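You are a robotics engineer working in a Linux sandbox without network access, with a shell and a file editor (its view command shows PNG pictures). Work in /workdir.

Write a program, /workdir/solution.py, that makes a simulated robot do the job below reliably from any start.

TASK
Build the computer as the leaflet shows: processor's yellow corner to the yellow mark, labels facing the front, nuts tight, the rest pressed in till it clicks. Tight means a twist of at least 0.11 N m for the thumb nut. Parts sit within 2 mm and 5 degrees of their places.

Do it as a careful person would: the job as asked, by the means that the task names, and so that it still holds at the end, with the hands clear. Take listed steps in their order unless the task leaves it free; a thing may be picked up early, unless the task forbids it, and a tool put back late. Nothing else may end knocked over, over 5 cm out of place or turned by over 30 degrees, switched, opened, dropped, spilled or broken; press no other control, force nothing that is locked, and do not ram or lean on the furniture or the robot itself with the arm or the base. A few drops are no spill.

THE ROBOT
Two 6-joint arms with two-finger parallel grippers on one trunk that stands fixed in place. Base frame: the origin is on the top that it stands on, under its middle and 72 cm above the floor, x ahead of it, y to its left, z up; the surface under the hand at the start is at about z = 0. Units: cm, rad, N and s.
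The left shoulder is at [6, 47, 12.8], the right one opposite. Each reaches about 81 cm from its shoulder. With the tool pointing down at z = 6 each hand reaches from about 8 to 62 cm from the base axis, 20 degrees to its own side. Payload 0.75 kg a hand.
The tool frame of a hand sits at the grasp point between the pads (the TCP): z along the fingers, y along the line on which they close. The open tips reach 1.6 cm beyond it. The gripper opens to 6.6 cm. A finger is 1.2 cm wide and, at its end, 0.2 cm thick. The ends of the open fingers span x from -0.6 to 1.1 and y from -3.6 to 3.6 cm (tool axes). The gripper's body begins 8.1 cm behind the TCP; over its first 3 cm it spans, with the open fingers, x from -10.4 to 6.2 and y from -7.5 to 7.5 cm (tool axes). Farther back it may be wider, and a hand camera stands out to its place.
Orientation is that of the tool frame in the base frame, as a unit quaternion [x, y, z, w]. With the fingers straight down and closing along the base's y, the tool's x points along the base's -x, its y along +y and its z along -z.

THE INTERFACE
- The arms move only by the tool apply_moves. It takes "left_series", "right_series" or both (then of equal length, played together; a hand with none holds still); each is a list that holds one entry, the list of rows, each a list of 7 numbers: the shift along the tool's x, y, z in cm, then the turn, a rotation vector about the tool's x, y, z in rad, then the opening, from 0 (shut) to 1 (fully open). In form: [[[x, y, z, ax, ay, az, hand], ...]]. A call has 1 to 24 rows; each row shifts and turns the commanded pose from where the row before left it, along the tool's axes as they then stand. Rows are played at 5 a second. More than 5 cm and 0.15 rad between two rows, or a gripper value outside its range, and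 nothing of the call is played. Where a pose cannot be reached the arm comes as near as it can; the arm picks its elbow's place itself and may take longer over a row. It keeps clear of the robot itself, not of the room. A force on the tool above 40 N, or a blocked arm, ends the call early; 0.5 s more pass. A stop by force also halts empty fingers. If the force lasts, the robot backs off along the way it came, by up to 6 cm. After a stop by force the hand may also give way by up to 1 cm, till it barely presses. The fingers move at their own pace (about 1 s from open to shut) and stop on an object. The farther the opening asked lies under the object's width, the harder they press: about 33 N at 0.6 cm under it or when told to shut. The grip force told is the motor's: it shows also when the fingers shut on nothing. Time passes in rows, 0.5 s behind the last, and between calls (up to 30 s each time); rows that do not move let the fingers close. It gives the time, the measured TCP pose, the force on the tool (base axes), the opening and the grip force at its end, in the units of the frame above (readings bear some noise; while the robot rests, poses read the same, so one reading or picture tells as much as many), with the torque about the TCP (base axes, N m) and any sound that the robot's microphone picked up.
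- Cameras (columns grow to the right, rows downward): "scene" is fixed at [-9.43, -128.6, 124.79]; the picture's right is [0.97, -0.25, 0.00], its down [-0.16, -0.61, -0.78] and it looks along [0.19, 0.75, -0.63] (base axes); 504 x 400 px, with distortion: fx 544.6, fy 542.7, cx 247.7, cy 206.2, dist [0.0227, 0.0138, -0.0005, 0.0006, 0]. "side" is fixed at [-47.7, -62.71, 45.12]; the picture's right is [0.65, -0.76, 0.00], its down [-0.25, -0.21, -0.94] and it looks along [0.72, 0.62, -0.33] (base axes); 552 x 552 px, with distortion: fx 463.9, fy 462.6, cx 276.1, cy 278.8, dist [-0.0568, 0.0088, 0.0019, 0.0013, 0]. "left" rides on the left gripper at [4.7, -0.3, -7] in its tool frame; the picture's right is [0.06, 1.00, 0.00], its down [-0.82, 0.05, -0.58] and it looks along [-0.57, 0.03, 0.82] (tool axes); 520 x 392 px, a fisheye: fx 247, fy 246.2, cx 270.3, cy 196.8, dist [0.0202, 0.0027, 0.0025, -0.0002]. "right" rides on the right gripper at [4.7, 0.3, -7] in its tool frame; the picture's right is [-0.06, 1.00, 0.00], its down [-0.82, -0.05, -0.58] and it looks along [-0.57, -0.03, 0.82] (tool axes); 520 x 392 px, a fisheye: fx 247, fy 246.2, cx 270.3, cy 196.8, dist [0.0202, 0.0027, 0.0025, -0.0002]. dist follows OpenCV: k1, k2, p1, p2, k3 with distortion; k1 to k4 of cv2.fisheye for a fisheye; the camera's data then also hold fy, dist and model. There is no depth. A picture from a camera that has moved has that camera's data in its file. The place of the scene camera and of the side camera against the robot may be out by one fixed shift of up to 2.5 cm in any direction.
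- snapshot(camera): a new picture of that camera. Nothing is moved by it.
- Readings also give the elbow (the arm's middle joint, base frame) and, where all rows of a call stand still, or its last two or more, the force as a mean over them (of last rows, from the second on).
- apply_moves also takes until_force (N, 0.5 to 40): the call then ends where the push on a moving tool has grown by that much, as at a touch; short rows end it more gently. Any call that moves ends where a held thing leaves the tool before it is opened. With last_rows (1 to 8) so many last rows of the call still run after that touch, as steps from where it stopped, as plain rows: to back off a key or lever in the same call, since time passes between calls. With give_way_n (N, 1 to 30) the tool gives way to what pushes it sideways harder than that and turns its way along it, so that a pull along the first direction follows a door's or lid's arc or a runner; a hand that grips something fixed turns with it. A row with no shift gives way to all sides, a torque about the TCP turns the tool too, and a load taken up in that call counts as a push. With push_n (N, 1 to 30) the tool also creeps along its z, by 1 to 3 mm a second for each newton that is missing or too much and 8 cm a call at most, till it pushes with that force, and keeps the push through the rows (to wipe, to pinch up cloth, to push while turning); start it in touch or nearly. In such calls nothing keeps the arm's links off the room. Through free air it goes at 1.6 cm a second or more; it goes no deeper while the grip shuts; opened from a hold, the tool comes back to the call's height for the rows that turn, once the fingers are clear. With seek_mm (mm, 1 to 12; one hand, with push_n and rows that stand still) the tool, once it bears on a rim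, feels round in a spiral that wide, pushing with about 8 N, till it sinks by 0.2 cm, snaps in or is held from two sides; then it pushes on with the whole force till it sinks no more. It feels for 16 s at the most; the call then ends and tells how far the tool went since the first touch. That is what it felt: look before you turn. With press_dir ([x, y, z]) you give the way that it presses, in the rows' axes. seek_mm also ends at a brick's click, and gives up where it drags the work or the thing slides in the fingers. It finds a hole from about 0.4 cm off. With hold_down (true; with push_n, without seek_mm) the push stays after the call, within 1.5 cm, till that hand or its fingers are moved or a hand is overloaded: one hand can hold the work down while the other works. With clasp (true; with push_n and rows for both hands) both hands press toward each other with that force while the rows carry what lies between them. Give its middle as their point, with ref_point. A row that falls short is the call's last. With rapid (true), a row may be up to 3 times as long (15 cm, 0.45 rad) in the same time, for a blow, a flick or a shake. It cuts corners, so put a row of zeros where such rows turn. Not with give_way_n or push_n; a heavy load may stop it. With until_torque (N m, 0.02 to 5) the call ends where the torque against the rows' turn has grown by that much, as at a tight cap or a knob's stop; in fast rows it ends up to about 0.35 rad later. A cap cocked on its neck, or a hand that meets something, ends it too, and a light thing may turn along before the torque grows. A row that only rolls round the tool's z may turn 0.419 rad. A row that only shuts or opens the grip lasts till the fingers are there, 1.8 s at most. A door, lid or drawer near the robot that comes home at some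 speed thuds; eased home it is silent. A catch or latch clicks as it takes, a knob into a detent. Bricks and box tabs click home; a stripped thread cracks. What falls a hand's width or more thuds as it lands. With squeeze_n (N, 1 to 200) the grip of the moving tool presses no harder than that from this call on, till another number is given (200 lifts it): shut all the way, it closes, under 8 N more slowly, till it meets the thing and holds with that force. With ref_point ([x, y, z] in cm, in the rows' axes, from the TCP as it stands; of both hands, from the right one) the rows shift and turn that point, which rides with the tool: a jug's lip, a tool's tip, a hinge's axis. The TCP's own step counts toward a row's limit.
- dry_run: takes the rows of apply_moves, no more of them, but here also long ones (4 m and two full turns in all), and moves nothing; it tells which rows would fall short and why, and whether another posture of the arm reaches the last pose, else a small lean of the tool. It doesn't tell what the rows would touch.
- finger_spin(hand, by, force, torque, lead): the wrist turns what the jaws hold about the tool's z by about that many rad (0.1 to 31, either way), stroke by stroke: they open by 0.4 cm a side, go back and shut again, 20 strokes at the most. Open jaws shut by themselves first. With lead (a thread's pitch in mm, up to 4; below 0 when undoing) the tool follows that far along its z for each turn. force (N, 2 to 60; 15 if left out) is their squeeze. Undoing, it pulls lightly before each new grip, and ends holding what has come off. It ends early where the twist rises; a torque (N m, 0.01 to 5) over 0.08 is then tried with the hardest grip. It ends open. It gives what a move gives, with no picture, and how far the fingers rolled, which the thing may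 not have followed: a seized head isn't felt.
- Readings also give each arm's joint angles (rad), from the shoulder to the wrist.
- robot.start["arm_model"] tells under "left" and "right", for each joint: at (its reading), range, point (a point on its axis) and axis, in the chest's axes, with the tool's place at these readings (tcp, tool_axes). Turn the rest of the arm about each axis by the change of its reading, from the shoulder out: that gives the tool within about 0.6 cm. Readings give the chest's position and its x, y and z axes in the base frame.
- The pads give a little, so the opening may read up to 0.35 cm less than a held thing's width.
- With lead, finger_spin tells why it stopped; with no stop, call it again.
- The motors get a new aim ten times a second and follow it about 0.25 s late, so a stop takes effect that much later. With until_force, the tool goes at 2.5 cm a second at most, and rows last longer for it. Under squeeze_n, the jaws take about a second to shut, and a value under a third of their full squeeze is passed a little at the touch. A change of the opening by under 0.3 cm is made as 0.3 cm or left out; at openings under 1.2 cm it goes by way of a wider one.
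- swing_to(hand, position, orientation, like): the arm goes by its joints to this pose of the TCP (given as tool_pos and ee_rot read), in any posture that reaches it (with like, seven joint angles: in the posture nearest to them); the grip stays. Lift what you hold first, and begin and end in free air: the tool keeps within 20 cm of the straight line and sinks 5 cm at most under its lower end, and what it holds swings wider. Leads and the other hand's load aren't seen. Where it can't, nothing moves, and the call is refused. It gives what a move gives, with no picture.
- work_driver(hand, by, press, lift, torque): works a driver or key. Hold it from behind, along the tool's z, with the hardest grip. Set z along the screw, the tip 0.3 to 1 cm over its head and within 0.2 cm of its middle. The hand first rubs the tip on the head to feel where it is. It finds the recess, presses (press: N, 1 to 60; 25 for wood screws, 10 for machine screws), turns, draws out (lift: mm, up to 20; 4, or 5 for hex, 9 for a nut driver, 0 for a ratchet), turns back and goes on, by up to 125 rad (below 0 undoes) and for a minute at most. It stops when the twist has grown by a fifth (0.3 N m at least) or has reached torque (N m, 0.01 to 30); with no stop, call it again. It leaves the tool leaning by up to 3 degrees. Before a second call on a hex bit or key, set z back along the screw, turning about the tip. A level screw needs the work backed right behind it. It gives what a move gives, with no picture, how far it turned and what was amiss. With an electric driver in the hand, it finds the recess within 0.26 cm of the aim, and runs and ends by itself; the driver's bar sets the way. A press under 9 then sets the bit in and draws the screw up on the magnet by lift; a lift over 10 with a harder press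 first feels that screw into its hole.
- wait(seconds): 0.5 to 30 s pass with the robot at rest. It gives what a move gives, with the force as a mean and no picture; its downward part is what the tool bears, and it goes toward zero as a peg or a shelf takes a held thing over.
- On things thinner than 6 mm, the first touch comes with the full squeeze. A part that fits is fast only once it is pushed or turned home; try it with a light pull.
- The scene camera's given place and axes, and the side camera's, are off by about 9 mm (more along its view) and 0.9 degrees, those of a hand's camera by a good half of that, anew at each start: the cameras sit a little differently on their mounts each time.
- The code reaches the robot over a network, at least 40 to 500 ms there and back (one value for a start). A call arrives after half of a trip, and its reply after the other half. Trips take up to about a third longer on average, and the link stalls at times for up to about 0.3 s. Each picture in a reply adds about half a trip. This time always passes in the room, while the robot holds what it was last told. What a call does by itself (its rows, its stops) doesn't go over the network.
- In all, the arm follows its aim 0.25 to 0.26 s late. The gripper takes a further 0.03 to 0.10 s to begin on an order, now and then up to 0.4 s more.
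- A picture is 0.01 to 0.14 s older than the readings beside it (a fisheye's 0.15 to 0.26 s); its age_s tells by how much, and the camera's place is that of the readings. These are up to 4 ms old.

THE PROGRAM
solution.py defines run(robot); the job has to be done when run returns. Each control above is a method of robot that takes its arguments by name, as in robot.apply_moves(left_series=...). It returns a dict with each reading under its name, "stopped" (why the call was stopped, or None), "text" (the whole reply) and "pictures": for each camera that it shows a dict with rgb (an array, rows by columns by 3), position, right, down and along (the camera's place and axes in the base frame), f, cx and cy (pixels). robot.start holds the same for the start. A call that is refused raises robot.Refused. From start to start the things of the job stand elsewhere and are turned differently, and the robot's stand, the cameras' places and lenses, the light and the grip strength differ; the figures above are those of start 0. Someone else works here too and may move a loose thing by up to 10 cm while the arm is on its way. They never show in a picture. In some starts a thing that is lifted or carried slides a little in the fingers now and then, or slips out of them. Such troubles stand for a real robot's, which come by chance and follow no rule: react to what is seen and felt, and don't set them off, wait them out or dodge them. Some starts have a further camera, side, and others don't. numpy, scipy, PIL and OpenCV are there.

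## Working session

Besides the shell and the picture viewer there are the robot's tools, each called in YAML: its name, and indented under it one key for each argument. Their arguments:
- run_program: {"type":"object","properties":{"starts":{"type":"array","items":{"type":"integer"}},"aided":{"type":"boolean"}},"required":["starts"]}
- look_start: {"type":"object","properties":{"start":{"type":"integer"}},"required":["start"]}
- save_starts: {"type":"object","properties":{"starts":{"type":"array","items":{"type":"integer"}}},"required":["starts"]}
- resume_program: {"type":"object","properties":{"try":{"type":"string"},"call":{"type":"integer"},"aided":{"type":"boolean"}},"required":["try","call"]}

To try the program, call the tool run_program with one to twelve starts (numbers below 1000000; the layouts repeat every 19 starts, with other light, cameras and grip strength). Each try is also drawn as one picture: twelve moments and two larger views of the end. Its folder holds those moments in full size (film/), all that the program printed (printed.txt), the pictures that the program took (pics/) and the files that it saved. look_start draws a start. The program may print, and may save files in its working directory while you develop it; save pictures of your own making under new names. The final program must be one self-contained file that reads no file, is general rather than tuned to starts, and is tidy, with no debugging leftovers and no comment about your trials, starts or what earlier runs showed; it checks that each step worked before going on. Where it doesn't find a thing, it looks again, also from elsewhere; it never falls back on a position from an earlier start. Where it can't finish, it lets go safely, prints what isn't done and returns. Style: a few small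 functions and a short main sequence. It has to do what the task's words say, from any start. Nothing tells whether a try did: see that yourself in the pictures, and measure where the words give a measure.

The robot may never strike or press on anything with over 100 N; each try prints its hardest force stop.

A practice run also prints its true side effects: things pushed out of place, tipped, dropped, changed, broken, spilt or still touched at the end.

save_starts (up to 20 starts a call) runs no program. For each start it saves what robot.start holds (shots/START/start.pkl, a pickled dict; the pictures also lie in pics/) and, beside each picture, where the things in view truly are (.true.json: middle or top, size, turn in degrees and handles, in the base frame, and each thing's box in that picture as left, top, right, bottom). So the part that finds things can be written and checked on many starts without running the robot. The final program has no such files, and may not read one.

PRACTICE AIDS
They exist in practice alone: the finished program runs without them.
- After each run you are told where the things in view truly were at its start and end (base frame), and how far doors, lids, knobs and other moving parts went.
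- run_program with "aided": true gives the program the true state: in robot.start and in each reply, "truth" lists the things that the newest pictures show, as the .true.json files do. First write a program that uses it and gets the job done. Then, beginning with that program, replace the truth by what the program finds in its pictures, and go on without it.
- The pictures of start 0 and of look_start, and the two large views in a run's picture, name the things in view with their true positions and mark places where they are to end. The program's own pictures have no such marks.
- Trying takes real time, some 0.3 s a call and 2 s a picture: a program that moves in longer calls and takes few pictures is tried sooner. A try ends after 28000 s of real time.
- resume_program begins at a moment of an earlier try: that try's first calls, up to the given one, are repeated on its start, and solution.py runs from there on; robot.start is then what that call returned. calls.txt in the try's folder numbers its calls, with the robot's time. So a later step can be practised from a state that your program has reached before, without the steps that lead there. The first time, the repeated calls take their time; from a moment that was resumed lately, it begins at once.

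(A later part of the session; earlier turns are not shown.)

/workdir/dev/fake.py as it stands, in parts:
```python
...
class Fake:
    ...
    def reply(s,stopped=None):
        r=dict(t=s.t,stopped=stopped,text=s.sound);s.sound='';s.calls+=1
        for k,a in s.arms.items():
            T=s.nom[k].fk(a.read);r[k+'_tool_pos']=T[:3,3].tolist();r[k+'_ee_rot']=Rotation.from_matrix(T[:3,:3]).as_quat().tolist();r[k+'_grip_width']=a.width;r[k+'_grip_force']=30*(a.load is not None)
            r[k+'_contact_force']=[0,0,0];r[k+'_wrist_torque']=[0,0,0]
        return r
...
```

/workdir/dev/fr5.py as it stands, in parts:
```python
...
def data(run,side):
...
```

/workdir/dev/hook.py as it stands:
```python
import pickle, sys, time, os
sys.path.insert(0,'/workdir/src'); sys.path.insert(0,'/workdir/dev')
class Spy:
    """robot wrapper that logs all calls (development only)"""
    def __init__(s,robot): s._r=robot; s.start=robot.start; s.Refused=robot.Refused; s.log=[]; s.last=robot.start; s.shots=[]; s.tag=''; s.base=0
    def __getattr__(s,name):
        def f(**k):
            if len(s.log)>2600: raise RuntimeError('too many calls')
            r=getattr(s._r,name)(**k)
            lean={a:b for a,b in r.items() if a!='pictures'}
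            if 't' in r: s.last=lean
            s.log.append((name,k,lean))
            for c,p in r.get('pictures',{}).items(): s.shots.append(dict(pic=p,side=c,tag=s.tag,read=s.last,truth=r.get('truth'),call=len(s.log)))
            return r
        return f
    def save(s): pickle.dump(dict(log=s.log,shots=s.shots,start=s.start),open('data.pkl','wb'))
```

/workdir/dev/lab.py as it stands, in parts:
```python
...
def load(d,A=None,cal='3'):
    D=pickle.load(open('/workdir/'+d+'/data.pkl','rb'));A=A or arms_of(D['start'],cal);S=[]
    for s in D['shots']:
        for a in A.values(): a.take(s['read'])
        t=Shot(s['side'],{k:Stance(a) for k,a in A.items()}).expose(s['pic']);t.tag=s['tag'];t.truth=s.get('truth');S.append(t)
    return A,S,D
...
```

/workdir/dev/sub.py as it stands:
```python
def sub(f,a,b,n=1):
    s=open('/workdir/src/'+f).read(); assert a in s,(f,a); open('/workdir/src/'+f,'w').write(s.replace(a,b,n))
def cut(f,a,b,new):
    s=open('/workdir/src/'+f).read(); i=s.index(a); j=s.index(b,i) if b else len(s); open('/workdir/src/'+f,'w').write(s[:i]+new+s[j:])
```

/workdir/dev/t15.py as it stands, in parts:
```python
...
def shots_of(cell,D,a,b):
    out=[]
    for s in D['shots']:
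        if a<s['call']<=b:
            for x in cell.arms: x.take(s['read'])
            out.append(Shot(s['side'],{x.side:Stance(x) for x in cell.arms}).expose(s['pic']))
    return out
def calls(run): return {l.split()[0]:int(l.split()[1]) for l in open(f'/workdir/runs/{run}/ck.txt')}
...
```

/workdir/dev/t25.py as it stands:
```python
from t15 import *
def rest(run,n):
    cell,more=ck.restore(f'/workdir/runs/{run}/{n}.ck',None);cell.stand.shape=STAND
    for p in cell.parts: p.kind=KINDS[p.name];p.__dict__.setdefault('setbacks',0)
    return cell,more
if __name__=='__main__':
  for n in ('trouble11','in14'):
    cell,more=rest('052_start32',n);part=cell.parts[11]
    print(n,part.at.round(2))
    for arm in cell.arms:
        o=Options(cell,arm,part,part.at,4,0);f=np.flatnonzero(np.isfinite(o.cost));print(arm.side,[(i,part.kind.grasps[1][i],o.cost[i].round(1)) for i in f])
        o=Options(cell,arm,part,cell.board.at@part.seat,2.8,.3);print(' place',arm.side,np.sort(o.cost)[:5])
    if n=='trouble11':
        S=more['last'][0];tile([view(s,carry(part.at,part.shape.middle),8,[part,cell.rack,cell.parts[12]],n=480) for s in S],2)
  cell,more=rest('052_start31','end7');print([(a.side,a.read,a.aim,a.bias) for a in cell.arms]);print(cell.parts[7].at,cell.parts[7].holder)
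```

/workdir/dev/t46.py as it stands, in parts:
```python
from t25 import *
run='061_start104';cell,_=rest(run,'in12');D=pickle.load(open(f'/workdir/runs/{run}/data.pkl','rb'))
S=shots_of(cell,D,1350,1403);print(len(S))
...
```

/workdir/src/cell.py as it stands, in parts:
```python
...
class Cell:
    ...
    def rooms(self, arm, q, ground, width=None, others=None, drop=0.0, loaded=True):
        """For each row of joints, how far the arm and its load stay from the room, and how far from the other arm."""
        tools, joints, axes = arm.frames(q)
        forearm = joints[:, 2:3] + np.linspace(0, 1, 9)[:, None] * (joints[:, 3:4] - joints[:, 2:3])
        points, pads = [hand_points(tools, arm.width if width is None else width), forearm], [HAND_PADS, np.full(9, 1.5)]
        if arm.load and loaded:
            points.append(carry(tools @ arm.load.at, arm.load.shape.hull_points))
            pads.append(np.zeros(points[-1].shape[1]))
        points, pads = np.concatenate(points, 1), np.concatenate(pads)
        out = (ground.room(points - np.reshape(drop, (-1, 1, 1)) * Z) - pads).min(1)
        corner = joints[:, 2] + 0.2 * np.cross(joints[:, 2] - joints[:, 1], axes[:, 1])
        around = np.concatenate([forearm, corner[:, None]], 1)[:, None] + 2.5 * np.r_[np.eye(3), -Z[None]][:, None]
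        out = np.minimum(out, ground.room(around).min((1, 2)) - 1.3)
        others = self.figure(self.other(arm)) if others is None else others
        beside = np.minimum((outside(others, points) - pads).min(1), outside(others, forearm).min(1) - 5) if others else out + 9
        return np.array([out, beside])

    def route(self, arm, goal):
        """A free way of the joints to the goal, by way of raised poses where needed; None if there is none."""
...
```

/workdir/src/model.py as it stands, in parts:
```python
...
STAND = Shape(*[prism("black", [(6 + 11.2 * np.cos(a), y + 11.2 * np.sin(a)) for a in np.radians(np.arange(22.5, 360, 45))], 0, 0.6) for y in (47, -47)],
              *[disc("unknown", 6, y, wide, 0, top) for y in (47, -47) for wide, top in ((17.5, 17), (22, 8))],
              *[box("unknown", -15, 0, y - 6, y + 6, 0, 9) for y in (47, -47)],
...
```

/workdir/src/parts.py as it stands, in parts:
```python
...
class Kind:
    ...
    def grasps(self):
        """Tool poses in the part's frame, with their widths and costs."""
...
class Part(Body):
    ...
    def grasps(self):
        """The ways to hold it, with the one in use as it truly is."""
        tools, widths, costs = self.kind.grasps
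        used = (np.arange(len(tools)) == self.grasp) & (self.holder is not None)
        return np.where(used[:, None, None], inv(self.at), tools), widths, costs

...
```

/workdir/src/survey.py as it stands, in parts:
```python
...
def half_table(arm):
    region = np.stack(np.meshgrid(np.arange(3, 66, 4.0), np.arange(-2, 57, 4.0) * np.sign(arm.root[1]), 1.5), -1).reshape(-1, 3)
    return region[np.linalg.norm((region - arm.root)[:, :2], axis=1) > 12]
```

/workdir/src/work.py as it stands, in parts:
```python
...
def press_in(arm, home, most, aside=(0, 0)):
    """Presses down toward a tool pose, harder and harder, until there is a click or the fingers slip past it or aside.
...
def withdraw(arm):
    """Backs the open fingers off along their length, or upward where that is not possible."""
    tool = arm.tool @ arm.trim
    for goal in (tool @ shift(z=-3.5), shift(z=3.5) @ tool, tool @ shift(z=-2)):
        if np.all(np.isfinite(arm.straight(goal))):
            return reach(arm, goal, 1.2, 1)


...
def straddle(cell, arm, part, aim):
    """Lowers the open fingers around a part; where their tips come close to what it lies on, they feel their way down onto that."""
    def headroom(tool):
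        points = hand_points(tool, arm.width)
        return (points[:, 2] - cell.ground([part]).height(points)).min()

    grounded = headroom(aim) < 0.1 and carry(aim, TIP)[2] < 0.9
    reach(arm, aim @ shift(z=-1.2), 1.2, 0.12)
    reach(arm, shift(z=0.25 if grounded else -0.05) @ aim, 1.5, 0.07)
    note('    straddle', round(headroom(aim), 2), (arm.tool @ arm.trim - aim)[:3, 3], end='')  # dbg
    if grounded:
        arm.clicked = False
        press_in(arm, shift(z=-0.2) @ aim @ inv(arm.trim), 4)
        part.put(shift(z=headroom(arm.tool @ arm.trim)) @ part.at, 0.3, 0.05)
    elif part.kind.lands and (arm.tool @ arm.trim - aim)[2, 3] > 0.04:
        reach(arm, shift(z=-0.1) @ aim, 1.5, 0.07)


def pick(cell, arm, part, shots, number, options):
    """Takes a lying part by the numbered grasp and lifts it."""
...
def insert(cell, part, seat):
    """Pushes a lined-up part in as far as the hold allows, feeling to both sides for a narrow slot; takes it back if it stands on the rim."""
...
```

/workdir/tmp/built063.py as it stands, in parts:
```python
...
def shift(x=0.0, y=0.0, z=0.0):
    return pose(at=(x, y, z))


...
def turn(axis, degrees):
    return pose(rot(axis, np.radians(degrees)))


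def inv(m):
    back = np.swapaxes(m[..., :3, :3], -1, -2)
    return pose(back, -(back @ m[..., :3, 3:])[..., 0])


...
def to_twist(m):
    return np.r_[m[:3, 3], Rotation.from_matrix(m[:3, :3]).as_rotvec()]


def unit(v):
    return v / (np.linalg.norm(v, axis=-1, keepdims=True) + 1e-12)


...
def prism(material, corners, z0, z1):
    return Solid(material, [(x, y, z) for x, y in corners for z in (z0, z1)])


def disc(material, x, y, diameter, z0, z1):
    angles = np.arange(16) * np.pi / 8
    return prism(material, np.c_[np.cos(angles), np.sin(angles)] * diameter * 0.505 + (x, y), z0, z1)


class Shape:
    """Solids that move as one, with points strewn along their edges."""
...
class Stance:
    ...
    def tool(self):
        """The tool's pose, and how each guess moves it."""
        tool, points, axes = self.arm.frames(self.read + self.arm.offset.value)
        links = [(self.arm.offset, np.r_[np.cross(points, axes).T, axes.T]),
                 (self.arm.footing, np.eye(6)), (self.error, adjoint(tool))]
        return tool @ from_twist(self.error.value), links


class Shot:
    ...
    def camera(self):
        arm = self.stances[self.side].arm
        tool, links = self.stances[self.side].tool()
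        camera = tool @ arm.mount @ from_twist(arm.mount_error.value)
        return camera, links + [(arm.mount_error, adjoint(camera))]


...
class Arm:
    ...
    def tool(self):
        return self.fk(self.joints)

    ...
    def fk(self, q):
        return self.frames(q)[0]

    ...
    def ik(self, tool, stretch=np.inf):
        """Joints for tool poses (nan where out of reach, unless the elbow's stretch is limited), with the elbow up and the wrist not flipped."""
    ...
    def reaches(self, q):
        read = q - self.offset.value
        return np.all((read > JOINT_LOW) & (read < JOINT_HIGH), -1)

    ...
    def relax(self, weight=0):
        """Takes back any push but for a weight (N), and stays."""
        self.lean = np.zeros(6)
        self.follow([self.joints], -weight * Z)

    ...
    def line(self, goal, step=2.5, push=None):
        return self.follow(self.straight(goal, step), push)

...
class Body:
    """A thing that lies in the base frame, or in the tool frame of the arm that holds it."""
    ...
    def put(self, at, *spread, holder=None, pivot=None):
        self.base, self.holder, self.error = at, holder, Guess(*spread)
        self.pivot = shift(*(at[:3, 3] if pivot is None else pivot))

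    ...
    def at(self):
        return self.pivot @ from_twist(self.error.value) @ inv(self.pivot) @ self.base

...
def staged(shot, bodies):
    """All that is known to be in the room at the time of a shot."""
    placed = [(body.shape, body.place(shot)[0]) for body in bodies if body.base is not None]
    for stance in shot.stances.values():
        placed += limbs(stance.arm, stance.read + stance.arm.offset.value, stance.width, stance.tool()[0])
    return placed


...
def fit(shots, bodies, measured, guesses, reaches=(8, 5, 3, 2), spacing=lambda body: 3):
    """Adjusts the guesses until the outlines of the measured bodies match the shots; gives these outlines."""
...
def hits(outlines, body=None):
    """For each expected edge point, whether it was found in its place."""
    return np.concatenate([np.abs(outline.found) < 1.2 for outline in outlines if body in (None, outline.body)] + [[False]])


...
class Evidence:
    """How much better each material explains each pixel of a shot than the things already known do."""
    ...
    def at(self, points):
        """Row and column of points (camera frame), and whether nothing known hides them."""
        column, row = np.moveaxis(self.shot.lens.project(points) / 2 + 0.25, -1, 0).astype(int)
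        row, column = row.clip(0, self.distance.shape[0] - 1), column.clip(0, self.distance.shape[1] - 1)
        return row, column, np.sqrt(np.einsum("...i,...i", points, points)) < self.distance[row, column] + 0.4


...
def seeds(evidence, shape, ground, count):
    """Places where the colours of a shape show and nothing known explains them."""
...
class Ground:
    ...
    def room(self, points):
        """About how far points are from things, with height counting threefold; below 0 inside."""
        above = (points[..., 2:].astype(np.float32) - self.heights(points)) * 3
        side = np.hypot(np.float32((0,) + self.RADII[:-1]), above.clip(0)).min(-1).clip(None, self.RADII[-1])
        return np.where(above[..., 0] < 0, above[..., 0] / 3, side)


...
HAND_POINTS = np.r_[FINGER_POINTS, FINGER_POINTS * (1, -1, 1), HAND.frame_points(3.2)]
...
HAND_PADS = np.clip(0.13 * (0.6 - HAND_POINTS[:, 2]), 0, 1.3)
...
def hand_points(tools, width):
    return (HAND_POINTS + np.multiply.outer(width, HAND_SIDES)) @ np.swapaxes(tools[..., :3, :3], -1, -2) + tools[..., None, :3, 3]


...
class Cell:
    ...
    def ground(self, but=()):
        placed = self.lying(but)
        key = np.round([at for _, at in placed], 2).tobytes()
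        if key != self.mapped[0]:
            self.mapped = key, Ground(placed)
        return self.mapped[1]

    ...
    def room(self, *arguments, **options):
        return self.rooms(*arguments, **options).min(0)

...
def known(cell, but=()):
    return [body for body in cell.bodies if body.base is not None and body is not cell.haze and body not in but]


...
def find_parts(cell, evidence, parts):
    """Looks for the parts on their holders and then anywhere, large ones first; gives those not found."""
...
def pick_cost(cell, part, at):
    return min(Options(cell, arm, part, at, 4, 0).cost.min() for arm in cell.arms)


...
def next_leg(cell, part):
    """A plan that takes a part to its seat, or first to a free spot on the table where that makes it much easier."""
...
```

```bash
cd /workdir; sed -n 1,45p src/parts.py; cat > solution.py <<'E'
import sys; sys.path.insert(0,'/workdir/dev')
from hook import *
from work import *
def run(robot):
    cell=Cell(robot);arm=cell.arms[1];R=np.random.default_rng(5);out=[];t=time.time();tools=cell.parts[0].kind.grasps[0]
    tools=tools[tools[:,2,2]<-.55]
    while len(out)<1500 and time.time()-t<250:
        a,r=np.radians(23.9+R.uniform(-4,4)),R.uniform(11,13.5);g=R.integers(len(tools))
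        T=shift(6+r*np.cos(a),-47+r*np.sin(a),R.uniform(-.7,.7))@turn(2,R.uniform(0,360))@tools[g]
        q=arm.ik(T)
        if not arm.reaches(q) or (R.random()<.85 and cell.room(arm,q[None],cell.ground(),2.,[])[0]<-7.2): continue
        w=float(R.choice([.2,.42]))
        rows=[[float(v) for v in to_twist(m)]+[w] for m in (lambda P:inv(P[:-1])@P[1:])(arm.fk(np.r_[np.linspace(arm.read,arm.ik(T@shift(z=-14),.999),8),[arm.ik(T@shift(z=-4),.999)],[q]]))]
        try: text=robot.dry_run(right_series=[rows])['text']
        except robot.Refused as e: text='REFUSED '+str(e)
        out.append((T,w,q,text,r))
    pickle.dump(out,open('probe.pkl','wb'));print(len(out),sum('body' in o[3] for o in out))
E
```

```text
from space import *


# ---------------------------------------------------------------- the parts and the ways to hold them

ROUND = pose(rot(2, np.radians(np.arange(0, 360, 15))))
SQUARE, TWOFOLD, KEYED = ROUND[::6], ROUND[::12], ROUND[:1]
SWIVELS = np.concatenate([pose(rot(1, np.radians(np.arange(0, 360, 10)))) @ flip for flip in TWOFOLD])


class Kind:
    """A sort of part.

    alike: the turns under which it is the same. entry: how far above its seat it meets its socket.
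    presser: the point and the spread (along x or y) of two fingertips that press it home.
    grips: the point between the pads, the closing axis, the width, how far the tips pass that point, a cost,
    and perhaps the range of the fingers' slope against the part's z.
    push: how hard (N) it is pushed while held. funnel: how far aside it may meet its socket.
    lands: the tips must come down on its rim. play: how far aside, up and turned it may lie if it does not click.
    """

    def __init__(self, name, shape, alike, entry, presser, *grips, push=32, funnel=0.14, lands=False, play=None):
        self.name, self.shape, self.alike, self.entry, self.presser, self.grips = name, shape, alike, entry, presser, grips
        self.push, self.funnel, self.lands, self.play, size = push, funnel, lands, play, shape.high - shape.low
        self.stands = size[:2].min() > 0.4 * size[2]

    def grasps(self):
        """Tool poses in the part's frame, with their widths and costs."""
        out, points = [], np.r_[self.shape.frame_points(0.5), self.shape.skin[0]]
        for spot, axis, width, depth, cost, *slopes in self.grips:
            tools = pose(np.roll(np.eye(3), axis - 1, 0), spot) @ SWIVELS @ shift(*(depth * Z - TIP))
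            free = outside(hand_shapes(np.eye(4), width + 0.2), carry(inv(tools), points)).min(1) > 0
            free &= tools[:, 2, 2] == tools[:, 2, 2].clip(*slopes or (-2, 2))
            out += [(tool, width, cost) for tool in tools[free]]
        return [np.array(column) for column in zip(*out)]


KINDS = {kind.name: kind for kind in (
    Kind("beeper", BEEPER, ROUND, 0.45, ((0, 0, 1.2), 0, 0), ((0, 0, 0.85), 0, 1.2, 0.3, 0), ((0, 0, 0.8), 0, 1.2, 0.1, 1), push=12, funnel=0.25),
    Kind("coin cell", COIN, ROUND, 0.3, ((0, 0, 0.31), 0, 0.8), ((0, 0, 0.15), 0, 2.0, 0.2, 0, -2, -0.93), push=-1, funnel=0.08),
    Kind("processor", PROCESSOR, KEYED, 0.2, None,
         *[((0, 0, 0.26), axis, 2.92, 0.04, *rest) for axis in (0, 1) for rest in ((0, -2, -0.99), (2.5, -0.99, -0.93))],
         *[((0, 0, 0.05), axis, 3.75, 0, 2, 0.6, 0.8) for axis in (0, 1)],
         push=4, funnel=0.2, lands=True, play=(0.16, 0.12, 3)),
```

run_program:
  starts: [11]
  aided: true

```text
start 11: the program ran to its end; ended at 106 s after 1500 calls; force stops 0; side effects: none; picture: runs/068_start11/film.png
truly, at the start (base frame, cm): processor middle [21.2, -18.5, 1.5], turned -11.0 degrees; heat sink middle [43.5, -27.0, 1.8], turned -63.0 degrees; thumb nut middle [27.3, -15.7, 1.5], turned -37.0 degrees; thumb nut middle [27.2, -20.2, 2.6], turned -91.0 degrees; thumb nut middle [27.1, -23.7, 2.6], turned -91.0 degrees; thumb nut middle [27.0, -27.2, 2.6], turned -91.0 degrees; cooling fan middle [10.3, 5.2, 0.8], turned -104.0 degrees; memory stick middle [31.7, 32.9, 2.3], turned -27.0 degrees; memory stick middle [29.7, 28.9, 2.3], turned -27.0 degrees; graphics card middle [36.2, 42.0, 4.1], turned -117.0 degrees; network card middle [30.8, 39.9, 2.9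], turned -94.0 degrees; disk drive middle [30.9, -31.3, 5.6], turned -91.0 degrees; disk drive middle [35.5, -31.4, 5.6], turned -91.0 degrees; coin cell middle [21.0, -23.3, 1.5], turned -91.0 degrees; beeper middle [17.3, -42.0, 0.6], turned -127.0 degrees; parts holder middle [28.5, -25.2, 1.3], turned -91.0 degrees
truly, at the end (base frame, cm): processor middle [21.2, -18.5, 1.5], turned -11.0 degrees; heat sink middle [43.5, -27.0, 1.8], turned -63.0 degrees; thumb nut middle [27.3, -15.7, 1.5], turned -37.0 degrees; thumb nut middle [27.2, -20.2, 2.6], turned -91.0 degrees; thumb nut middle [27.1, -23.7, 2.6], turned -91.0 degrees; thumb nut middle [27.0, -27.2, 2.6], turned -91.0 degrees; cooling fan middle [10.3, 5.2, 0.8], turned -104.0 degrees; memory stick middle [31.7, 32.9, 2.3], turned -27.0 degrees; memory stick middle [29.7, 28.9, 2.3], turned -27.0 degrees; graphics card middle [36.2, 42.0, 4.1], turned -117.0 degrees; network card middle [30.8, 39.9, 2.9], turned -94.0 degrees; disk drive middle [30.9, -31.3, 5.6], turned -91.0 degrees; disk drive middle [35.5, -31.4, 5.6], turned -91.0 degrees; coin cell middle [21.0, -23.3, 1.5], turned -91.0 degrees; beeper middle [17.3, -42.0, 0.6], turned -127.0 degrees; parts holder middle [28.5, -25.2, 1.3], turned -91.0 degrees
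1500 1049
```

```bash
cd /workdir; cp tmp/built063.py solution.py; cd dev; cat > t53.py <<'E'
from t25 import *
out=pickle.load(open('/workdir/runs/068_start11/probe.pkl','rb'))
class F: start=pickle.load(open('/workdir/shots/11/start.pkl','rb'))
cell=Cell(F);arm=cell.arms[1]
out=[o for o in out if 'joint' not in o[3]]
T=np.array([o[0] for o in out]);W=np.array([o[1] for o in out])*6.6;Q=np.array([o[2] for o in out]);Rr=np.array([o[4] for o in out])
bad=np.array(['body' in o[3] for o in out])
room=cell.room(arm,Q,cell.ground(),W,[])
rad=unit((T[:,:3,3]-(6,-47,0))*(1,1,0));outw=np.degrees(np.arcsin(-(T[:,:3,2]*rad).sum(1)))
if __name__=='__main__':
  for lo,hi in zip((-99,-.5,-.3,0,.15,.3,.6,1,1.5),(-.5,-.3,0,.15,.3,.6,1,1.5,9)):
    m=(room>=lo)&(room<hi);print(lo,hi,m.sum(),bad[m].sum())
  for r in (11,11.5,12,12.5,13):
    print(r,[f"{a}:{(~bad[m]).sum()}/{m.sum()}" for a in range(-10,60,10) for m in [(Rr>=r)&(Rr<r+.5)&(outw>=a-5)&(outw<a+5)]])
  m=(outw>22)
  for r in (11,11.5,12,12.5,13):
    print(r,[f"{a}:{(~bad[k]).sum()}/{k.sum()}" for a in np.arange(-3,3.1,.75) for k in [m&(Rr>=r)&(Rr<r+.5)&(abs(Q[:,5]-a)<.375)]])
E
python t53.py
```

```text
-99 -0.5 1225 995
-0.5 -0.3 49 19
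-0.3 0 85 26
0 0.15 27 1
0.15 0.3 14 4
0.3 0.6 49 4
0.6 1 26 0
1 1.5 24 0
1.5 9 1 0
11 ['-10:0/14', '0:0/57', '10:0/30', '20:1/34', '30:7/23', '40:12/19', '50:6/6']
11.5 ['-10:0/11', '0:0/42', '10:0/26', '20:11/52', '30:16/32', '40:19/21', '50:15/15']
12 ['-10:0/24', '0:0/48', '10:1/44', '20:13/93', '30:32/67', '40:25/26', '50:21/21']
12.5 ['-10:0/17', '0:0/40', '10:2/74', '20:28/117', '30:43/75', '40:30/30', '50:21/21']
13 ['-10:0/21', '0:1/51', '10:11/101', '20:49/127', '30:43/59', '40:28/28', '50:16/16']
11 ['-3.0:0/3', '-2.25:0/0', '-1.5:0/0', '-0.75:0/0', '0.0:25/46', '0.75:0/0', '1.5:0/0', '2.25:0/0', '3.0:0/2']
11.5 ['-3.0:0/6', '-2.25:0/0', '-1.5:0/0', '-0.75:0/0', '0.0:50/66', '0.75:0/0', '1.5:0/0', '2.25:0/0', '3.0:0/4']
12 ['-3.0:1/11', '-2.25:0/0', '-1.5:0/0', '-0.75:0/0', '0.0:77/121', '0.75:0/0', '1.5:0/0', '2.25:0/0', '3.0:0/7']
12.5 ['-3.0:5/17', '-2.25:0/0', '-1.5:0/0', '-0.75:0/0', '0.0:91/115', '0.75:0/0', '1.5:0/0', '2.25:0/0', '3.0:0/17']
13 ['-3.0:10/13', '-2.25:0/0', '-1.5:0/0', '-0.75:0/0', '0.0:86/100', '0.75:0/0', '1.5:0/0', '2.25:0/0', '3.0:2/15']
```

```bash
cd /workdir/dev; cat > t54.py <<'E'
from t25 import *
from scipy.optimize import differential_evolution as de
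out=sum((pickle.load(open(f'/workdir/runs/{r}_start11/probe.pkl','rb')) for r in('067','068')),[])
out=[o for o in out if 'joint' not in o[3]]
T=np.array([o[0] for o in out]);W=np.array([o[1] for o in out])*6.6;Q=np.array([o[2] for o in out])
bad=np.array(['body' in o[3] for o in out])
B=inv(T)@np.array([6,-47,0,1.]);B=B[:,:3];U=T[:,2,:3]   # base foot and up in the tool frame
def dist(p):
    R,H,x0,z0,x1,z1,ra,rb=p
    s=np.linspace(0,1,8)[:,None];pts=np.array([x0,0,z0])*(1-s)+np.array([x1,0,z1])*s;rad=ra*(1-s[:,0])+rb*s[:,0]
    d=pts[None]-B[:,None];h=(d*U[:,None]).sum(-1);r=np.sqrt(((d**2).sum(-1)-h**2).clip(0))
    return (np.hypot((r-R).clip(0),(h-H).clip(0))-rad).min(1)
f=lambda p:np.mean(1/(1+np.exp(np.clip(np.where(bad,-1,1)*dist(p)*4,-30,30))))
r=de(f,[(0,13),(-5,14),(-3,3),(-6,2),(-8,8),(-16,-2),(0,12),(0,12)],seed=0,maxiter=150,tol=1e-3,popsize=10);print(r.x,r.fun);d=dist(r.x);print(((d<0)!=bad).sum(),len(d),np.sort(d[bad])[-8:],np.sort(d[~bad])[:8])
P=hand_points(T,W)-(6,-47,0);rr=np.hypot(P[...,0],P[...,1]).astype('f4');z=P[...,2].astype('f4');fing=HAND_POINTS[:,2]>-7.5
near=(rr<17).any(0)&fing;rr,z=rr[:,near],z[:,near]
def dist2(p): return (rr-np.interp(z,[0,2,4,6,8,10,12],p)).min(1)
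f=lambda p:np.mean(1/(1+np.exp(np.clip(np.where(bad,-1,1)*dist2(p)*4,-30,30))))
r=de(f,[(0,16)]*7,seed=0,maxiter=40,tol=1e-3,popsize=7);print(r.x,r.fun);d=dist2(r.x);print(((d<0)!=bad).sum(),len(d),np.sort(d[bad])[-8:],np.sort(d[~bad])[:8])
E
time python t54.py
```

```text
[ 9.18  7.26 -2.16 -1.24 -1.73 -4.79  2.02  7.47] 0.12049689722382956
257 2392 [1.55 1.6  1.69 1.87 1.97 1.98 2.02 2.11] [-5.06 -4.26 -3.93 -3.88 -3.69 -3.58 -3.52 -3.46]
[ 8.08  7.25 11.18 12.01 11.05  4.35  2.61] 0.09566697102308899
199 2392 [1.27 1.3  1.32 1.4  1.62 1.82 2.36 3.2 ] [-1.7  -1.28 -1.24 -1.1  -1.04 -1.03 -1.03 -0.95]
real	0m16.206s
user	0m16.053s
sys	0m1.396s
```

```bash
cd /workdir/dev; cat > t54.py <<'E'
from t25 import *
from scipy.optimize import differential_evolution as de
out=sum((pickle.load(open(f'/workdir/runs/{r}_start11/probe.pkl','rb')) for r in('067','068')),[])
out=[o for o in out if 'joint' not in o[3]]
T=np.array([o[0] for o in out]);W=np.array([o[1] for o in out])*6.6;Q=np.array([o[2] for o in out])
bad=np.array(['body' in o[3] for o in out])
P=hand_points(T,W)-(6,-47,0);rr=np.hypot(P[...,0],P[...,1]).astype('f4');z=P[...,2].astype('f4')
def d1(p): return (np.hypot((rr-p[0]).clip(0),z-p[1])-p[2]-HAND_PADS.astype('f4')).min(1)
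def d2(p): return (np.hypot((rr-p[0]).clip(0),z-p[1])-p[2]-p[3]*HAND_PADS.astype('f4')).min(1)
for dist,b in((d1,[(0,13),(0,10),(0,12)]),(d2,[(0,13),(0,10),(0,12),(0,5)])):
    f=lambda p:np.mean(1/(1+np.exp(np.clip(np.where(bad,-1,1)*dist(p)*4,-30,30))))
    r=de(f,b,seed=0,maxiter=25,tol=1e-3,popsize=8);print(r.x,r.fun);d=dist(r.x);print(((d<0)!=bad).sum(),len(d),np.sort(d[bad])[-8:],np.sort(d[~bad])[:8])
    print([f"{lo}:{bad[m].sum()}/{m.sum()}" for lo in np.arange(-1.5,2,.25) for m in [(d>=lo)&(d<lo+.25)]])
E
time python t54.py
```

```text
[8.23 5.18 3.2 ] 0.10264627200052838
212 2392 [1.26 1.4  1.41 1.5  1.62 1.65 2.37 2.7 ] [-2.02 -1.23 -1.23 -1.21 -1.18 -1.04 -1.02 -0.96]
['-1.5:113/113', '-1.25:101/107', '-1.0:88/99', '-0.75:83/106', '-0.5:63/95', '-0.25:43/82', '0.0:37/93', '0.25:33/85', '0.5:11/81', '0.75:8/67', '1.0:3/65', '1.25:4/47', '1.5:2/64', '1.75:0/57']
[9.06 5.52 2.85 0.  ] 0.09877700551366665
202 2392 [1.1  1.12 1.17 1.19 1.22 1.48 2.14 2.3 ] [-1.17 -1.06 -0.94 -0.91 -0.89 -0.89 -0.88 -0.86]
['-1.5:112/112', '-1.25:104/106', '-1.0:96/109', '-0.75:80/99', '-0.5:59/93', '-0.25:46/84', '0.0:40/92', '0.25:27/91', '0.5:12/75', '0.75:4/65', '1.0:10/66', '1.25:1/58', '1.5:0/63', '1.75:0/45']
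real	0m14.754s
user	0m16.467s
sys	0m0.114s
```

```bash
cd /workdir; sed -n '/^fan/,/@in8/p' runs/066_start102/log.txt | grep -v "carrier\|merits" | sed 's/  */ /g' | cut -c1-420; echo; sed -n '/^heat sink/,/@in3/p' runs/066_start102/log.txt | grep -v "carrier\|merits\|refined" | sed 's/  */ /g'| cut -c1-260; echo ---103; sed -n '1,/@in2/p' runs/066_start103/log.txt | grep -v "carrier\|merits" | sed 's/  */ /g'| cut -c1-260
```

```text
fan r 1.8 tilt 10 
 refined ['120/121', '86/127', '149/161']
 straddle 0.51 [-0.07 -0.01 -0.07] held 143 144 [-0. -0.07 0.55] [ 0.66 0.04 -0.23]
 lined 1 [ 0.01 0.04 -0.03] [ 0.1 -0. -0.3]
@over8 1063
 entered [-0.06 0.02 0.28] 0N [0.03 0.1 0.45] 4N [-0.05 -0.03 0.28] 4N [-0.05 -0.03 0.27] 8N [-0.04 -0.02 0.27] 12N [-0.05 -0.02 0.26] 16N [-0.06 -0.02 0.25] 20N [-0.07 -0.01 0.21] 24N [-0.07 0. 0.21] 28N [-0.07 0. 0.21] 32N [-0.07 0.01 0.2 ] 
@let8 1077
 0N [0.04 0.03 0.19] 4N [0.04 0.03 0.19] 8N [0.04 0.05 0.19] 12N [0.05 0.05 0.19] 16N [0.05 0.05 0.19] 20N [0.05 0.06 0.18] 24N [0.06 0.06 0.18] 28N [0.06 0.06 0.18] 32N [0.06 0.06 0.18] 
 refined ['28/30', '24/36']
 seen [0.06 0.29 6.6 ]
 0N [0.3 0.05 0.24] 0N [0.32 0.02 0.21] 4N [0.32 0.03 0.21] 8N [0.25 0.09 0.25] 12N [0.23 0.09 0.24] 16N [0.23 0.1 0.23] 20N [0.23 0.12 0.2 ] 24N [0.24 0.14 0.2 ] 28N [0.24 0.14 0.2 ] ## ['stopped in row 2 (left hand): the force on the tool passed its limit at 40 N (the readings are from after the stop); the commanded pose is now the measured one'] [35.97 4.49 9.13] [-0.97 0.63 1.1 0.05 1.44 -2.5 ]
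 32N [0.22 0.08 0.23] stopped in row 2 (left hand): the force on the tool passed its limit at 40 N (the readings are from after the stop); the commanded pose is now the measured one
 refined ['34/53', '27/31']
 seen [0.05 0.31 4.66]
fan l 0.0 tilt 0 
 refined ['36/53', '22/28', '38/39']
 straddle 4.42 [-0.01 0.08 -0.21] held 86 91 [-0.02 0.15 0.39] [ 1.57 0.98 -0.43]
 lined 1 [-0.04 0.03 -0.17] [ 0.3 -0. -0.1]
@over8b 1155
 entered [0. 0.05 0.18] 0N [0.03 0.06 0.17] 4N [0.02 0.05 0.12] 8N [0.01 0.1 0.02] CLICK 
@let8b 1162
@in8 1162

heat sink r 0.8 tilt 20 
 straddle 1.54 [ 0. -0.02 -0.18] held 237 253 [ 0. -0.22 1.76] [-0.21 -0.17 0.27]
 slid? False 69 264 195 288 [ 0.03 -0.14 -0.17 -0.1 -0. 0.01]
 lined 2 [-0.02 -0.02 0.05] [-0.3 0. -0.2]
@over3 370
 entered [0.06 0.02 1.19] 0N [ 0.07 -0.01 1.27] 4N [ 0.07 -0.02 1.26] 
!! the heat sink did not go in ['', '']
@trouble3 375
 held 278 393 [-0. -0.16 2.06] [7.26 0.17 0.14]
heat sink r 0.6 tilt 13 
 lined 1 [-0. -0. -0.14] [ 0.4 -0.2 0.1]
@over3b 398
 entered [-0. 0.02 0.53] 0N [0.01 0.04 0.23] 0N [ 0.05 -0.03 0.17] 4N [-0.01 -0.11 -0.04] 4N [ 0.04 -0.03 -0.09] 
@let3 406
 seen [ 0.13 -0.27 1.52]
@in3 442
---103
 refined ['44/45', '39/41']
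 dot [0.97 0.3 ] [-0. -0. 1.]
beeper r 0.5 tilt 10 relay
 refined ['44/45', '39/41', '34/35']
 straddle 0.46 [ 0.01 -0.06 -0.09] held 20 29 [0. 0.14 0.49] [ 0.83 -0.05 0. ]
 refined ['43/44', '33/34']
 dot [0.99 0.3 ] [ 0. -0. 1.]
beeper l 0.4 tilt 0 
 refined ['43/44', '34/35', '45/46']
 straddle 0.52 [ 0.05 0.03 -0.01] held 25 33 [-0.01 -0.02 0.52] [ 0.18 0.02 -0. ]
 held 15 28 [-0.01 -0.02 0.53] [ 0.09 0.04 -0. ]
 held 15 29 [-0.01 -0.02 0.52] [0.21 0.04 0. ]
 lined 1 [-0.03 0.03 0.08] [ 0. 0.1 -0.1]
@over0 153
 entered [0. 0.02 0.23] 0N [ 0.04 -0.13 0.29] 4N [-0.06 0.05 0.08] 4N [-0.06 0.04 -0.05] 4N [-0.05 0.04 -0.05] 8N [-0.06 0.02 -0.07] 12N [-0.04 -0.01 -0.07] 
@let0 163
 0N [0.01 0. 0.14] 4N [0. 0.01 0.12] 8N [0. 0. 0.11] 12N [-0.01 -0.05 0.02] CLICK 
@in0 178
 refined ['37/46', '47/48']
coin cell r 3.1 tilt 0 relay
 refined ['37/46', '48/50', '43/53']
 straddle 0.66 [ 0.03 0. -0.14] held 40 51 [-0.01 0.01 -0.14] [-0.52 -0.02 0.01]
 refined ['41/42', '34/41']
coin cell l 11.4 tilt 0 
 refined ['41/42', '35/41', '0/56']
!! the coin cell is not where it was ['', '']
@trouble1 220
 refined ['9/47', '0/31']
 refined ['52/55', '46/48']
coin cell l 10.0 tilt 0 
 refined ['49/54', '47/48', '48/55']
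 straddle -0.04 [-0.02 -0.01 0.24] 0N [-0.02 -0.01 0.43] 4N [ 0. -0.02 0.43] 
 held 43 55 [0.01 0. 0.11] [1.02 0.01 0. ]
 held 25 45 [0.01 0.03 0.07] [1.69 0. 0.03]
 lined 1 [-0. 0. 0.01] [-0.8 -0.2 0.2]
@over1 283
 entered [-0.02 -0.02 0.31]
@let1 287
 0N [-0.04 0.06 0.19] 4N [-0.05 0.06 0.09] CLICK 
@in1 300
 refined ['170/178', '80/137']
processor r 0.0 tilt 0 relay
 refined ['168/178', '75/135', '170/207']
 straddle 0.95 [-0.01 -0.02 -0.13] held 146 179 [-0. 0.02 0.13] [-0.41 -0.16 0.08]
 ## ['stopped in row 2 (right hand): the held thing left the tool; the commanded pose is now the measured one'] [17.04 0.45 2.31] [ 1.35 0.59 1.42 -0.04 1.18 -0.25]
 blocked [-0.03 -0.12] [ 0.05 0.07 -0.11] stopped in row 2 (right hand): the held thing left the tool; the commanded pose is now the measured one
!! the right hand was held up ['', '']
@trouble2 325
 refined ['161/185', '136/162']
processor l 0.0 tilt 0 
 refined ['159/184', '134/161', '210/240']
 straddle 0.32 [-0.04 0.02 -0.06] held 153 198 [0. 0.07 0.15] [-0.31 0.24 -0.03]
 lined 1 [ 0. -0.02 0.12] [-0.1 -0.1 -0.1]
@over2 365
 entered [ 0.04 -0. 0.06] 0N [ 0.02 0. -0.05] 0N [ 0.03 0. -0.05] 4N [ 0.03 -0.01 -0.07] 
@let2 372
 refined ['125/173', '192/193']
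 seen [ 0.04 -0. 0.44]
@in2 382
```

```bash
cd /workdir; sed -n '/@in3/,/@in7/p' runs/066_start105/log.txt | grep -v "carrier\|merits\|refined\|    held\|^@" | sed 's/  */ /g'| cut -c1-230; sed -n 1,32p src/work.py
```

```text
thumb nut r 9.9 tilt 70 relay
 straddle -0.01 [-0.05 -0.01 0.18] 0N [-0.01 -0.06 0.35] 4N [-0.04 -0.06 0.36] 
thumb nut r 0.3 tilt 10 
 lined 2 [-0.03 -0.04 -0.07] [-0.2 -0. -0.1]
 entered [-0.11 -0.04 0.49] 0N [-0.1 -0.04 0.49] 4N [-0.09 -0.04 0.48] 8N [-0.09 -0.04 0.47] 
 lean 3.1 j3 0.77
 blocked [0.35 0.25] [ 0.08 -0.02 0.4 ] None
 5.7 1.68 0.07 11.4 1.68 0.33 17.1 1.68 -0.40 22.8 1.68 0.26 28.5 1.68 -0.00 34.2 1.68 -0.15 37.8* 1.66 -0.24 twists [0.09 0.07 0.06 0.1 0.12 0.1 0.14 0.19 0.12] 1.66
 twists [0.08 0.09 0.15 0.22 0.16 0.13 0.1 0.12 0.23] 1.66
thumb nut r 1.2 tilt 20 
 lined 3 [-0.01 0.01 0.07] [ 0.2 -0.1 -0. ]
 entered [0.03 0.09 0.79] 0N [0.02 0.06 0.84] 4N [0.01 0.06 0.84] 8N [0.02 0.01 0.84] 
!! the thumb nut did not go in ['', '']
thumb nut r 0.8 tilt 21 
 lined 2 [ 0.06 0.01 -0.09] [ 0. -0.2 -0.1]
 entered [0.18 0.16 0.92] entered [0.03 0.06 0.91] 0N [0.03 0.06 0.93] 4N [0.02 0.03 0.92] 8N [0.04 0.02 0.91] 
!! the thumb nut did not go in ['', '']
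thumb nut r 0.8 tilt 25 
 lined 3 [0.03 0.03 0.11] [-0.2 -0.1 0.1]
 entered [-0.09 0.04 0.7 ] 0N [-0.05 0.04 0.59] 0N [-0.05 0.01 0.48] 0N [-0.05 0.01 0.48] 4N [-0.05 0.01 0.47] 8N [-0.04 0.01 0.48] 
 lean 0.0 j3 1.49
 5.7 1.68 -0.06 11.4 1.68 -0.25 17.1 1.68 -0.25 22.8 1.68 -0.11 28.4 1.68 0.09 34.1 1.68 -0.21 38.3* 1.63 -0.13 twists [0.09 0.1 0.17 0.23 0.17 0.18 0.1 0.05 0.12] 1.66
 twists [0.16 0.07 0. 0.19 0.2 0.24 0.11 0.07 0.1 ] 1.66
thumb nut r 0.1 tilt 0 
 lined 1 [ 0.02 -0.01 -0.05] [ 0.4 -0. -0. ]
 entered [-0.05 0.12 0.89] 0N [-0.05 0.09 0.88] 4N [-0.04 0.1 0.88] 8N [-0.04 0.09 0.86] 
!! the thumb nut did not go in ['', '']
thumb nut r 0.1 tilt 0 
 lined 1 [-0.02 -0.03 -0.01] [ 0.2 0.1 -0.2]
 entered [-0.05 -0.05 0.54] 0N [-0.05 -0.06 0.53] 4N [-0.04 -0.06 0.53] 8N [-0.03 -0.07 0.52] 
 lean 3.1 j3 1.07
 5.7 1.68 -0.06 11.4 1.68 0.24 17.0 1.68 -0.24 22.7 1.68 -0.08 28.4 1.70 -0.26 34.1 1.70 -0.44 38.2* 1.66 -0.12 twists [0.17 0.22 0.21 0.16 0.19 0.1 0.17 0.25 0.19] 1.66
 twists [0.1 0.08 0.15 0.14 0.23 0.15 0.12 0.16 0.23] 1.66
thumb nut r 0.0 tilt 0 relay
thumb nut l 0.2 tilt 10 
 lined 2 [-0.04 0.02 -0.03] [ 0.1 0.1 -0. ]
 entered [ 0.04 -0.11 0.94] 0N [ 0.06 -0.1 0.95] 4N [ 0.05 -0.1 0.94] 8N [ 0.03 -0.12 0.92] 
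!! the thumb nut did not go in ['', '']
thumb nut l 0.4 tilt 21 
 lined 1 [ 0.04 -0. 0.06] [-0.2 -0.5 -0.3]
 entered [ 0.08 -0.24 0.95] entered [-0.01 -0.01 0.58] 0N [-0.03 -0. 0.49] 4N [-0.03 -0. 0.48] 8N [-0.03 -0. 0.48] 
 lean 0.2 j3 1.3
 5.7 1.68 -0.24 11.3 1.68 -0.21 17.0 1.68 -0.23 22.7 1.68 0.01 28.4 1.68 0.00 34.0 1.68 0.05 38.4* 1.66 0.04 twists [0.11 0.06 0.15 0.14 0.18 0.2 0.21 0.16 0.13] 1.66
 twists [0.19 0.18 0.16 0.13 0.16 0.17 0.19 0.19 0.17] 1.66
from plan import *

import builtins; mark = lambda cell, tag: builtins.MARK(cell, tag)  # dbg


# ---------------------------------------------------------------- taking, passing and carrying parts

PAD = TIP - 0.4 * Z


def reach(arm, goal, step=2.5, exact=0.05):
    """Moves the tool straight to a pose, allowing for the error seen in the last pictures; it may touch down a little short of it."""
    goal, bias, heights = goal @ inv(arm.trim), arm.bias, []
    slack = np.clip(30 * arm.scatter(arm.joints)[2] - 0.12, 0, 0.2)
    for attempt in range(7):
        played = arm.line(goal, step)
        (far, angle), within = apart(arm.tool, goal), exact + 0.008 * attempt
        heights.append((arm.tool - goal)[2, 3] - slack)
        if played and far < 2 * within + slack / 2 and angle < 15 * within and np.hypot(*(arm.tool - goal)[:2, 3]) < within:
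            return
        if not played or (attempt and min(heights) > 0.08 and sum(heights) > 0.5 and heights[-1] > heights[-2] - 0.1):
            note('    blocked', np.array(heights), (arm.tool - goal)[:3, 3], arm.reply['stopped'])  # dbg
            arm.bias = bias * played
            arm.relax()
            if played and heights[-1] < 0.38:
                return
            raise Trouble(f"the {arm.side} hand was held up")


def press_in(arm, home, most, aside=(0, 0)):
    """Presses down toward a tool pose, harder and harder, until there is a click or the fingers slip past it or aside.
```

```bash
cd /workdir; grep -n "STUDS" src/model.py | cut -c1-260; grep -h -A12 "^heat sink [rl]" runs/06[0-6]*/log.txt | grep seen | tr -s ' ' | tr '\n' ' '; grep -n "def drag" -A14 src/work.py; grep -n "def make_room" -A10 src/work.py; cat dev/sub.py
```

```text
6:STUDS = [(x, y) for y in (-4.0, 5.4) for x in (4.8, -1.2)]
22:    *[disc("metal", x, y, wide, 0, top) for x, y in STUDS for wide, top in ((0.88, 1.13), (0.5, 2.2))])])
 seen [ 0.07 -0.09 1.04]  seen [ 0.12 -0.06 1.14]  seen [ 0.09 -0.01 1.41]  seen [ 0.09 -0.02 1.41]  seen [ 0.13 -0.02 1.3 ]  seen [ 0.06 -0.05 1.58]  seen [ 0.19 -0.17 5.49]  seen [ 0.22 -0.2 1.03]  seen [ 0.13 -0.26 0.86]  seen [0.08 0.02 1.17]  seen [0.07 0.05 2.24]  seen [ 0.05 -0.28 1.16]  seen [ 0.09 -0.21 3.49]  seen [ 0.13 -0.27 1.52]  seen [ 0.1 -0.05 1.97]  seen [ 0.19 -0.14 1.57]  seen [ 0.04 -0.05 2.22] 227:def drag(cell, part, arm, tool, move):
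228-    """Slides a part along the table, under the shut fingertips."""
229-    cell.clear_away(cell.other(arm))
230-    arm.grip(0)
231-    cell.go(arm, arm.ik(shift(z=3) @ tool))
232-    reach(arm, shift(z=0.5) @ tool, 1.0, 0.2)
233-    for goal, step in ((tool, 0.3), (shift(*move) @ tool, 0.7)):
234-        arm.line(shift(z=-0.1) @ goal, step, -8 * Z)
235-        note('    dragged', (arm.tool - goal)[:3, 3], arm.reply[arm.side + '_contact_force'])  # dbg
236-    arm.relax()
237-    withdraw(arm)
238-    part.put(shift(*0.7 * move) @ part.at, 1, 0.2)
239-
240-
241-def make_room(cell, part):
241:def make_room(cell, part):
242-    """Drags a part free that lies too tightly to be taken well, once the others of its step have had their turn; tells whether it did."""
243-    if part.holder or (part.at[2, 2] > 0.8 and not part.kind.stands) or pick_cost(cell, part, part.at) < 7:
244-        return False
245-    if part.attempts == 1:
246-        raise Trouble(f"the {part.name} lies too tightly")
247-    if way := drag_way(cell, part):
248-        drag(cell, part, *way)
249-    return bool(way)
250-
251-
def sub(f,a,b,n=1):
    s=open('/workdir/src/'+f).read(); assert a in s,(f,a); open('/workdir/src/'+f,'w').write(s.replace(a,b,n))
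def cut(f,a,b,new):
    s=open('/workdir/src/'+f).read(); i=s.index(a); j=s.index(b,i) if b else len(s); open('/workdir/src/'+f,'w').write(s[:i]+new+s[j:])
```

```bash
cd /workdir/dev; cat > t55.py <<'E'
from t25 import *
PLATE=Shape(prism("black", [(11.2 * np.cos(a), 11.2 * np.sin(a)) for a in np.radians(np.arange(22.5, 360, 45))], 0, 0.6),disc("unknown",0,0,16,0,17))
for run in sys.argv[1:]:
    cell,more=rest(run,'survey');D=pickle.load(open(f'/workdir/runs/{run}/data.pkl','rb'));S=shots_of(cell,D,0,calls(run)['survey'])
    for arm in cell.arms:
        b=Body('plate',PLATE);b.put(shift(*arm.root[:2]),1,1,.01,.001,.001,.02)
        bodies=[x for x in known(cell) if x is not cell.stand]+[b]
        near=[s for s in S if np.linalg.norm(s.camera()[0][:3,3]-b.at[:3,3])<42]
        o=fit(near,bodies,[b],[b.error],(10,6,4,3),lambda body:4);h=hits(o)
        print(run,arm.side,(b.at[:2,3]-arm.root[:2]),arm.footing.value[:3],h.sum(),len(h))
E
python t55.py 066_start106 066_start105 066_start103 066_start102 062_start87 062_start86
```

```text
066_start106 left [0. 0.] [-0.    0.17  0.06] 0 1
066_start106 right [-0.12 -0.45] [-0.05 -0.16  0.15] 38 39
066_start105 left [-0.57  0.03] [ 0.08 -0.02  0.03] 36 37
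066_start105 right [0. 0.] [-0.07  0.04 -0.12] 0 1
066_start103 left [-0.44  0.48] [-0.03  0.06  0.24] 51 57
066_start103 right [ 0.76 -0.08] [-0.02 -0.03  0.  ] 56 68
066_start102 left [0.28 0.08] [ 0.02  0.14 -0.12] 22 23
066_start102 right [-0.27 -0.35] [-0.01 -0.2   0.17] 20 21
062_start87 left [-0.16  0.  ] [0.04 0.12 0.06] 4 5
062_start87 right [-0.14 -0.33] [-0.05 -0.21  0.12] 40 46
062_start86 left [-0.59  0.04] [ 0.1  -0.01  0.06] 36 37
062_start86 right [-0.34 -0.31] [-0.04  0.03 -0.08] 35 36
```

```bash
cd /workdir/dev; cat > e.py <<'E'
from sub import *
sub('model.py','''*[disc("unknown", 6, y, wide, 0, top) for y in (47, -47) for wide, top in ((17.5, 17), (22, 8))],''','''*[disc("unknown", 6, y, 16.5, 0, 17) for y in (47, -47)],''')
sub('cell.py','''        out = np.minimum(out, ground.room(around).min((1, 2)) - 1.3)
''','''        from_foot = np.hypot((np.linalg.norm((points - arm.shoulder)[..., :2], axis=-1) - 9).clip(0), points[..., 2] - 5.5)
        out = np.min([out, ground.room(around).min((1, 2)) - 1.3, from_foot.min(1) - 3.5], 0)
''')
sub('cell.py','how far the arm and its load stay from the room, and','how far the arm and its load stay from the room and its own foot, and')
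sub('survey.py','axis=1) > 12]','axis=1) > 10]')
cut('work.py','''    for goal, step in ((tool, 0.3), (shift(*move) @ tool, 0.7)):''','''    arm.relax()
    withdraw(arm)
    part.put(shift(*0.7''','''    arm.clicked = False
    press_in(arm, tool, 4)
    arm.line(shift(*move - 0.05 * Z) @ arm.tool, 0.7, -8 * Z)
    note('    dragged', (arm.tool - shift(*move) @ tool)[:3, 3], arm.reply[arm.side + '_contact_force'])  # dbg
''')
sub('work.py','''pick_cost(cell, part, part.at) < 7:
''','''pick_cost(cell, part, part.at) < (20 if part.kind.stands else 7):
''')
E
python e.py; cat > t56.py <<'E'
from t25 import *
for run in sys.argv[1:]:
    cell,more=rest(run,'survey');D=pickle.load(open(f'/workdir/runs/{run}/data.pkl','rb'));S=shots_of(cell,D,0,calls(run)['survey'])[-14:]
    part=cell.parts[0];part.base=None
    ev=[Evidence(s,staged(s,known(cell))) for s in S]
    print(run,np.array(seeds(ev,part.shape,cell.ground([part]),9))[:,:2].round(1).tolist())
    print(find_parts(cell,ev,[part]),part.base is not None and part.at[:3,3])
    for d in (0,.4,.8,1.1):
        part.put(shift(17.3-d*.91,-42-d*.4),.3,.05);p,final=next_leg(cell,part);arm,n=p.chain[0];tool=p.pick.at[n]@part.kind.grasps[0][n]
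        print(d,round(p.cost,1),round(pick_cost(cell,part,part.at),1),'tilt',np.degrees(np.arccos(-tool[2,2])).round(),tool[:3,2],p.pick.gap[n],cell.route(arm,arm.ik(tool@shift(z=-3))) is not None)
E
python t56.py 066_start106 062_start87
```

```text
066_start106 [[22.2, -16.9], [41.4, 39.8], [33.6, 41.3], [32.1, 41.0], [-0.3, -10.0], [34.8, 40.7], [23.4, -18.4], [29.7, 34.7], [-3.0, -27.4]]
[<parts.Part object at 0x7f580ad3cc20>] False
0 14.5 11.7 tilt 30.0 [-0.5   0.   -0.87] 0.2 True
0.4 9.6 3.3 tilt 40.0 [-0.64  0.   -0.77] 0.8 False
0.8 17.4 11.1 tilt 40.0 [-0.64  0.   -0.77] 0.2 FalseTraceback (most recent call last):
  File "/workdir/dev/t56.py", line 9, in <module>
    part.put(shift(17.3-d*.91,-42-d*.4),.3,.05);p,final=next_leg(cell,part);arm,n=p.chain[0];tool=p.pick.at[n]@part.kind.grasps[0][n]
                                                        ~~~~~~~~^^^^^^^^^^^
  File "/workdir/src/plan.py", line 183, in next_leg
    raise Trouble(f"no way to hold the {part.name}")
arm.Trouble: no way to hold the beeper
```

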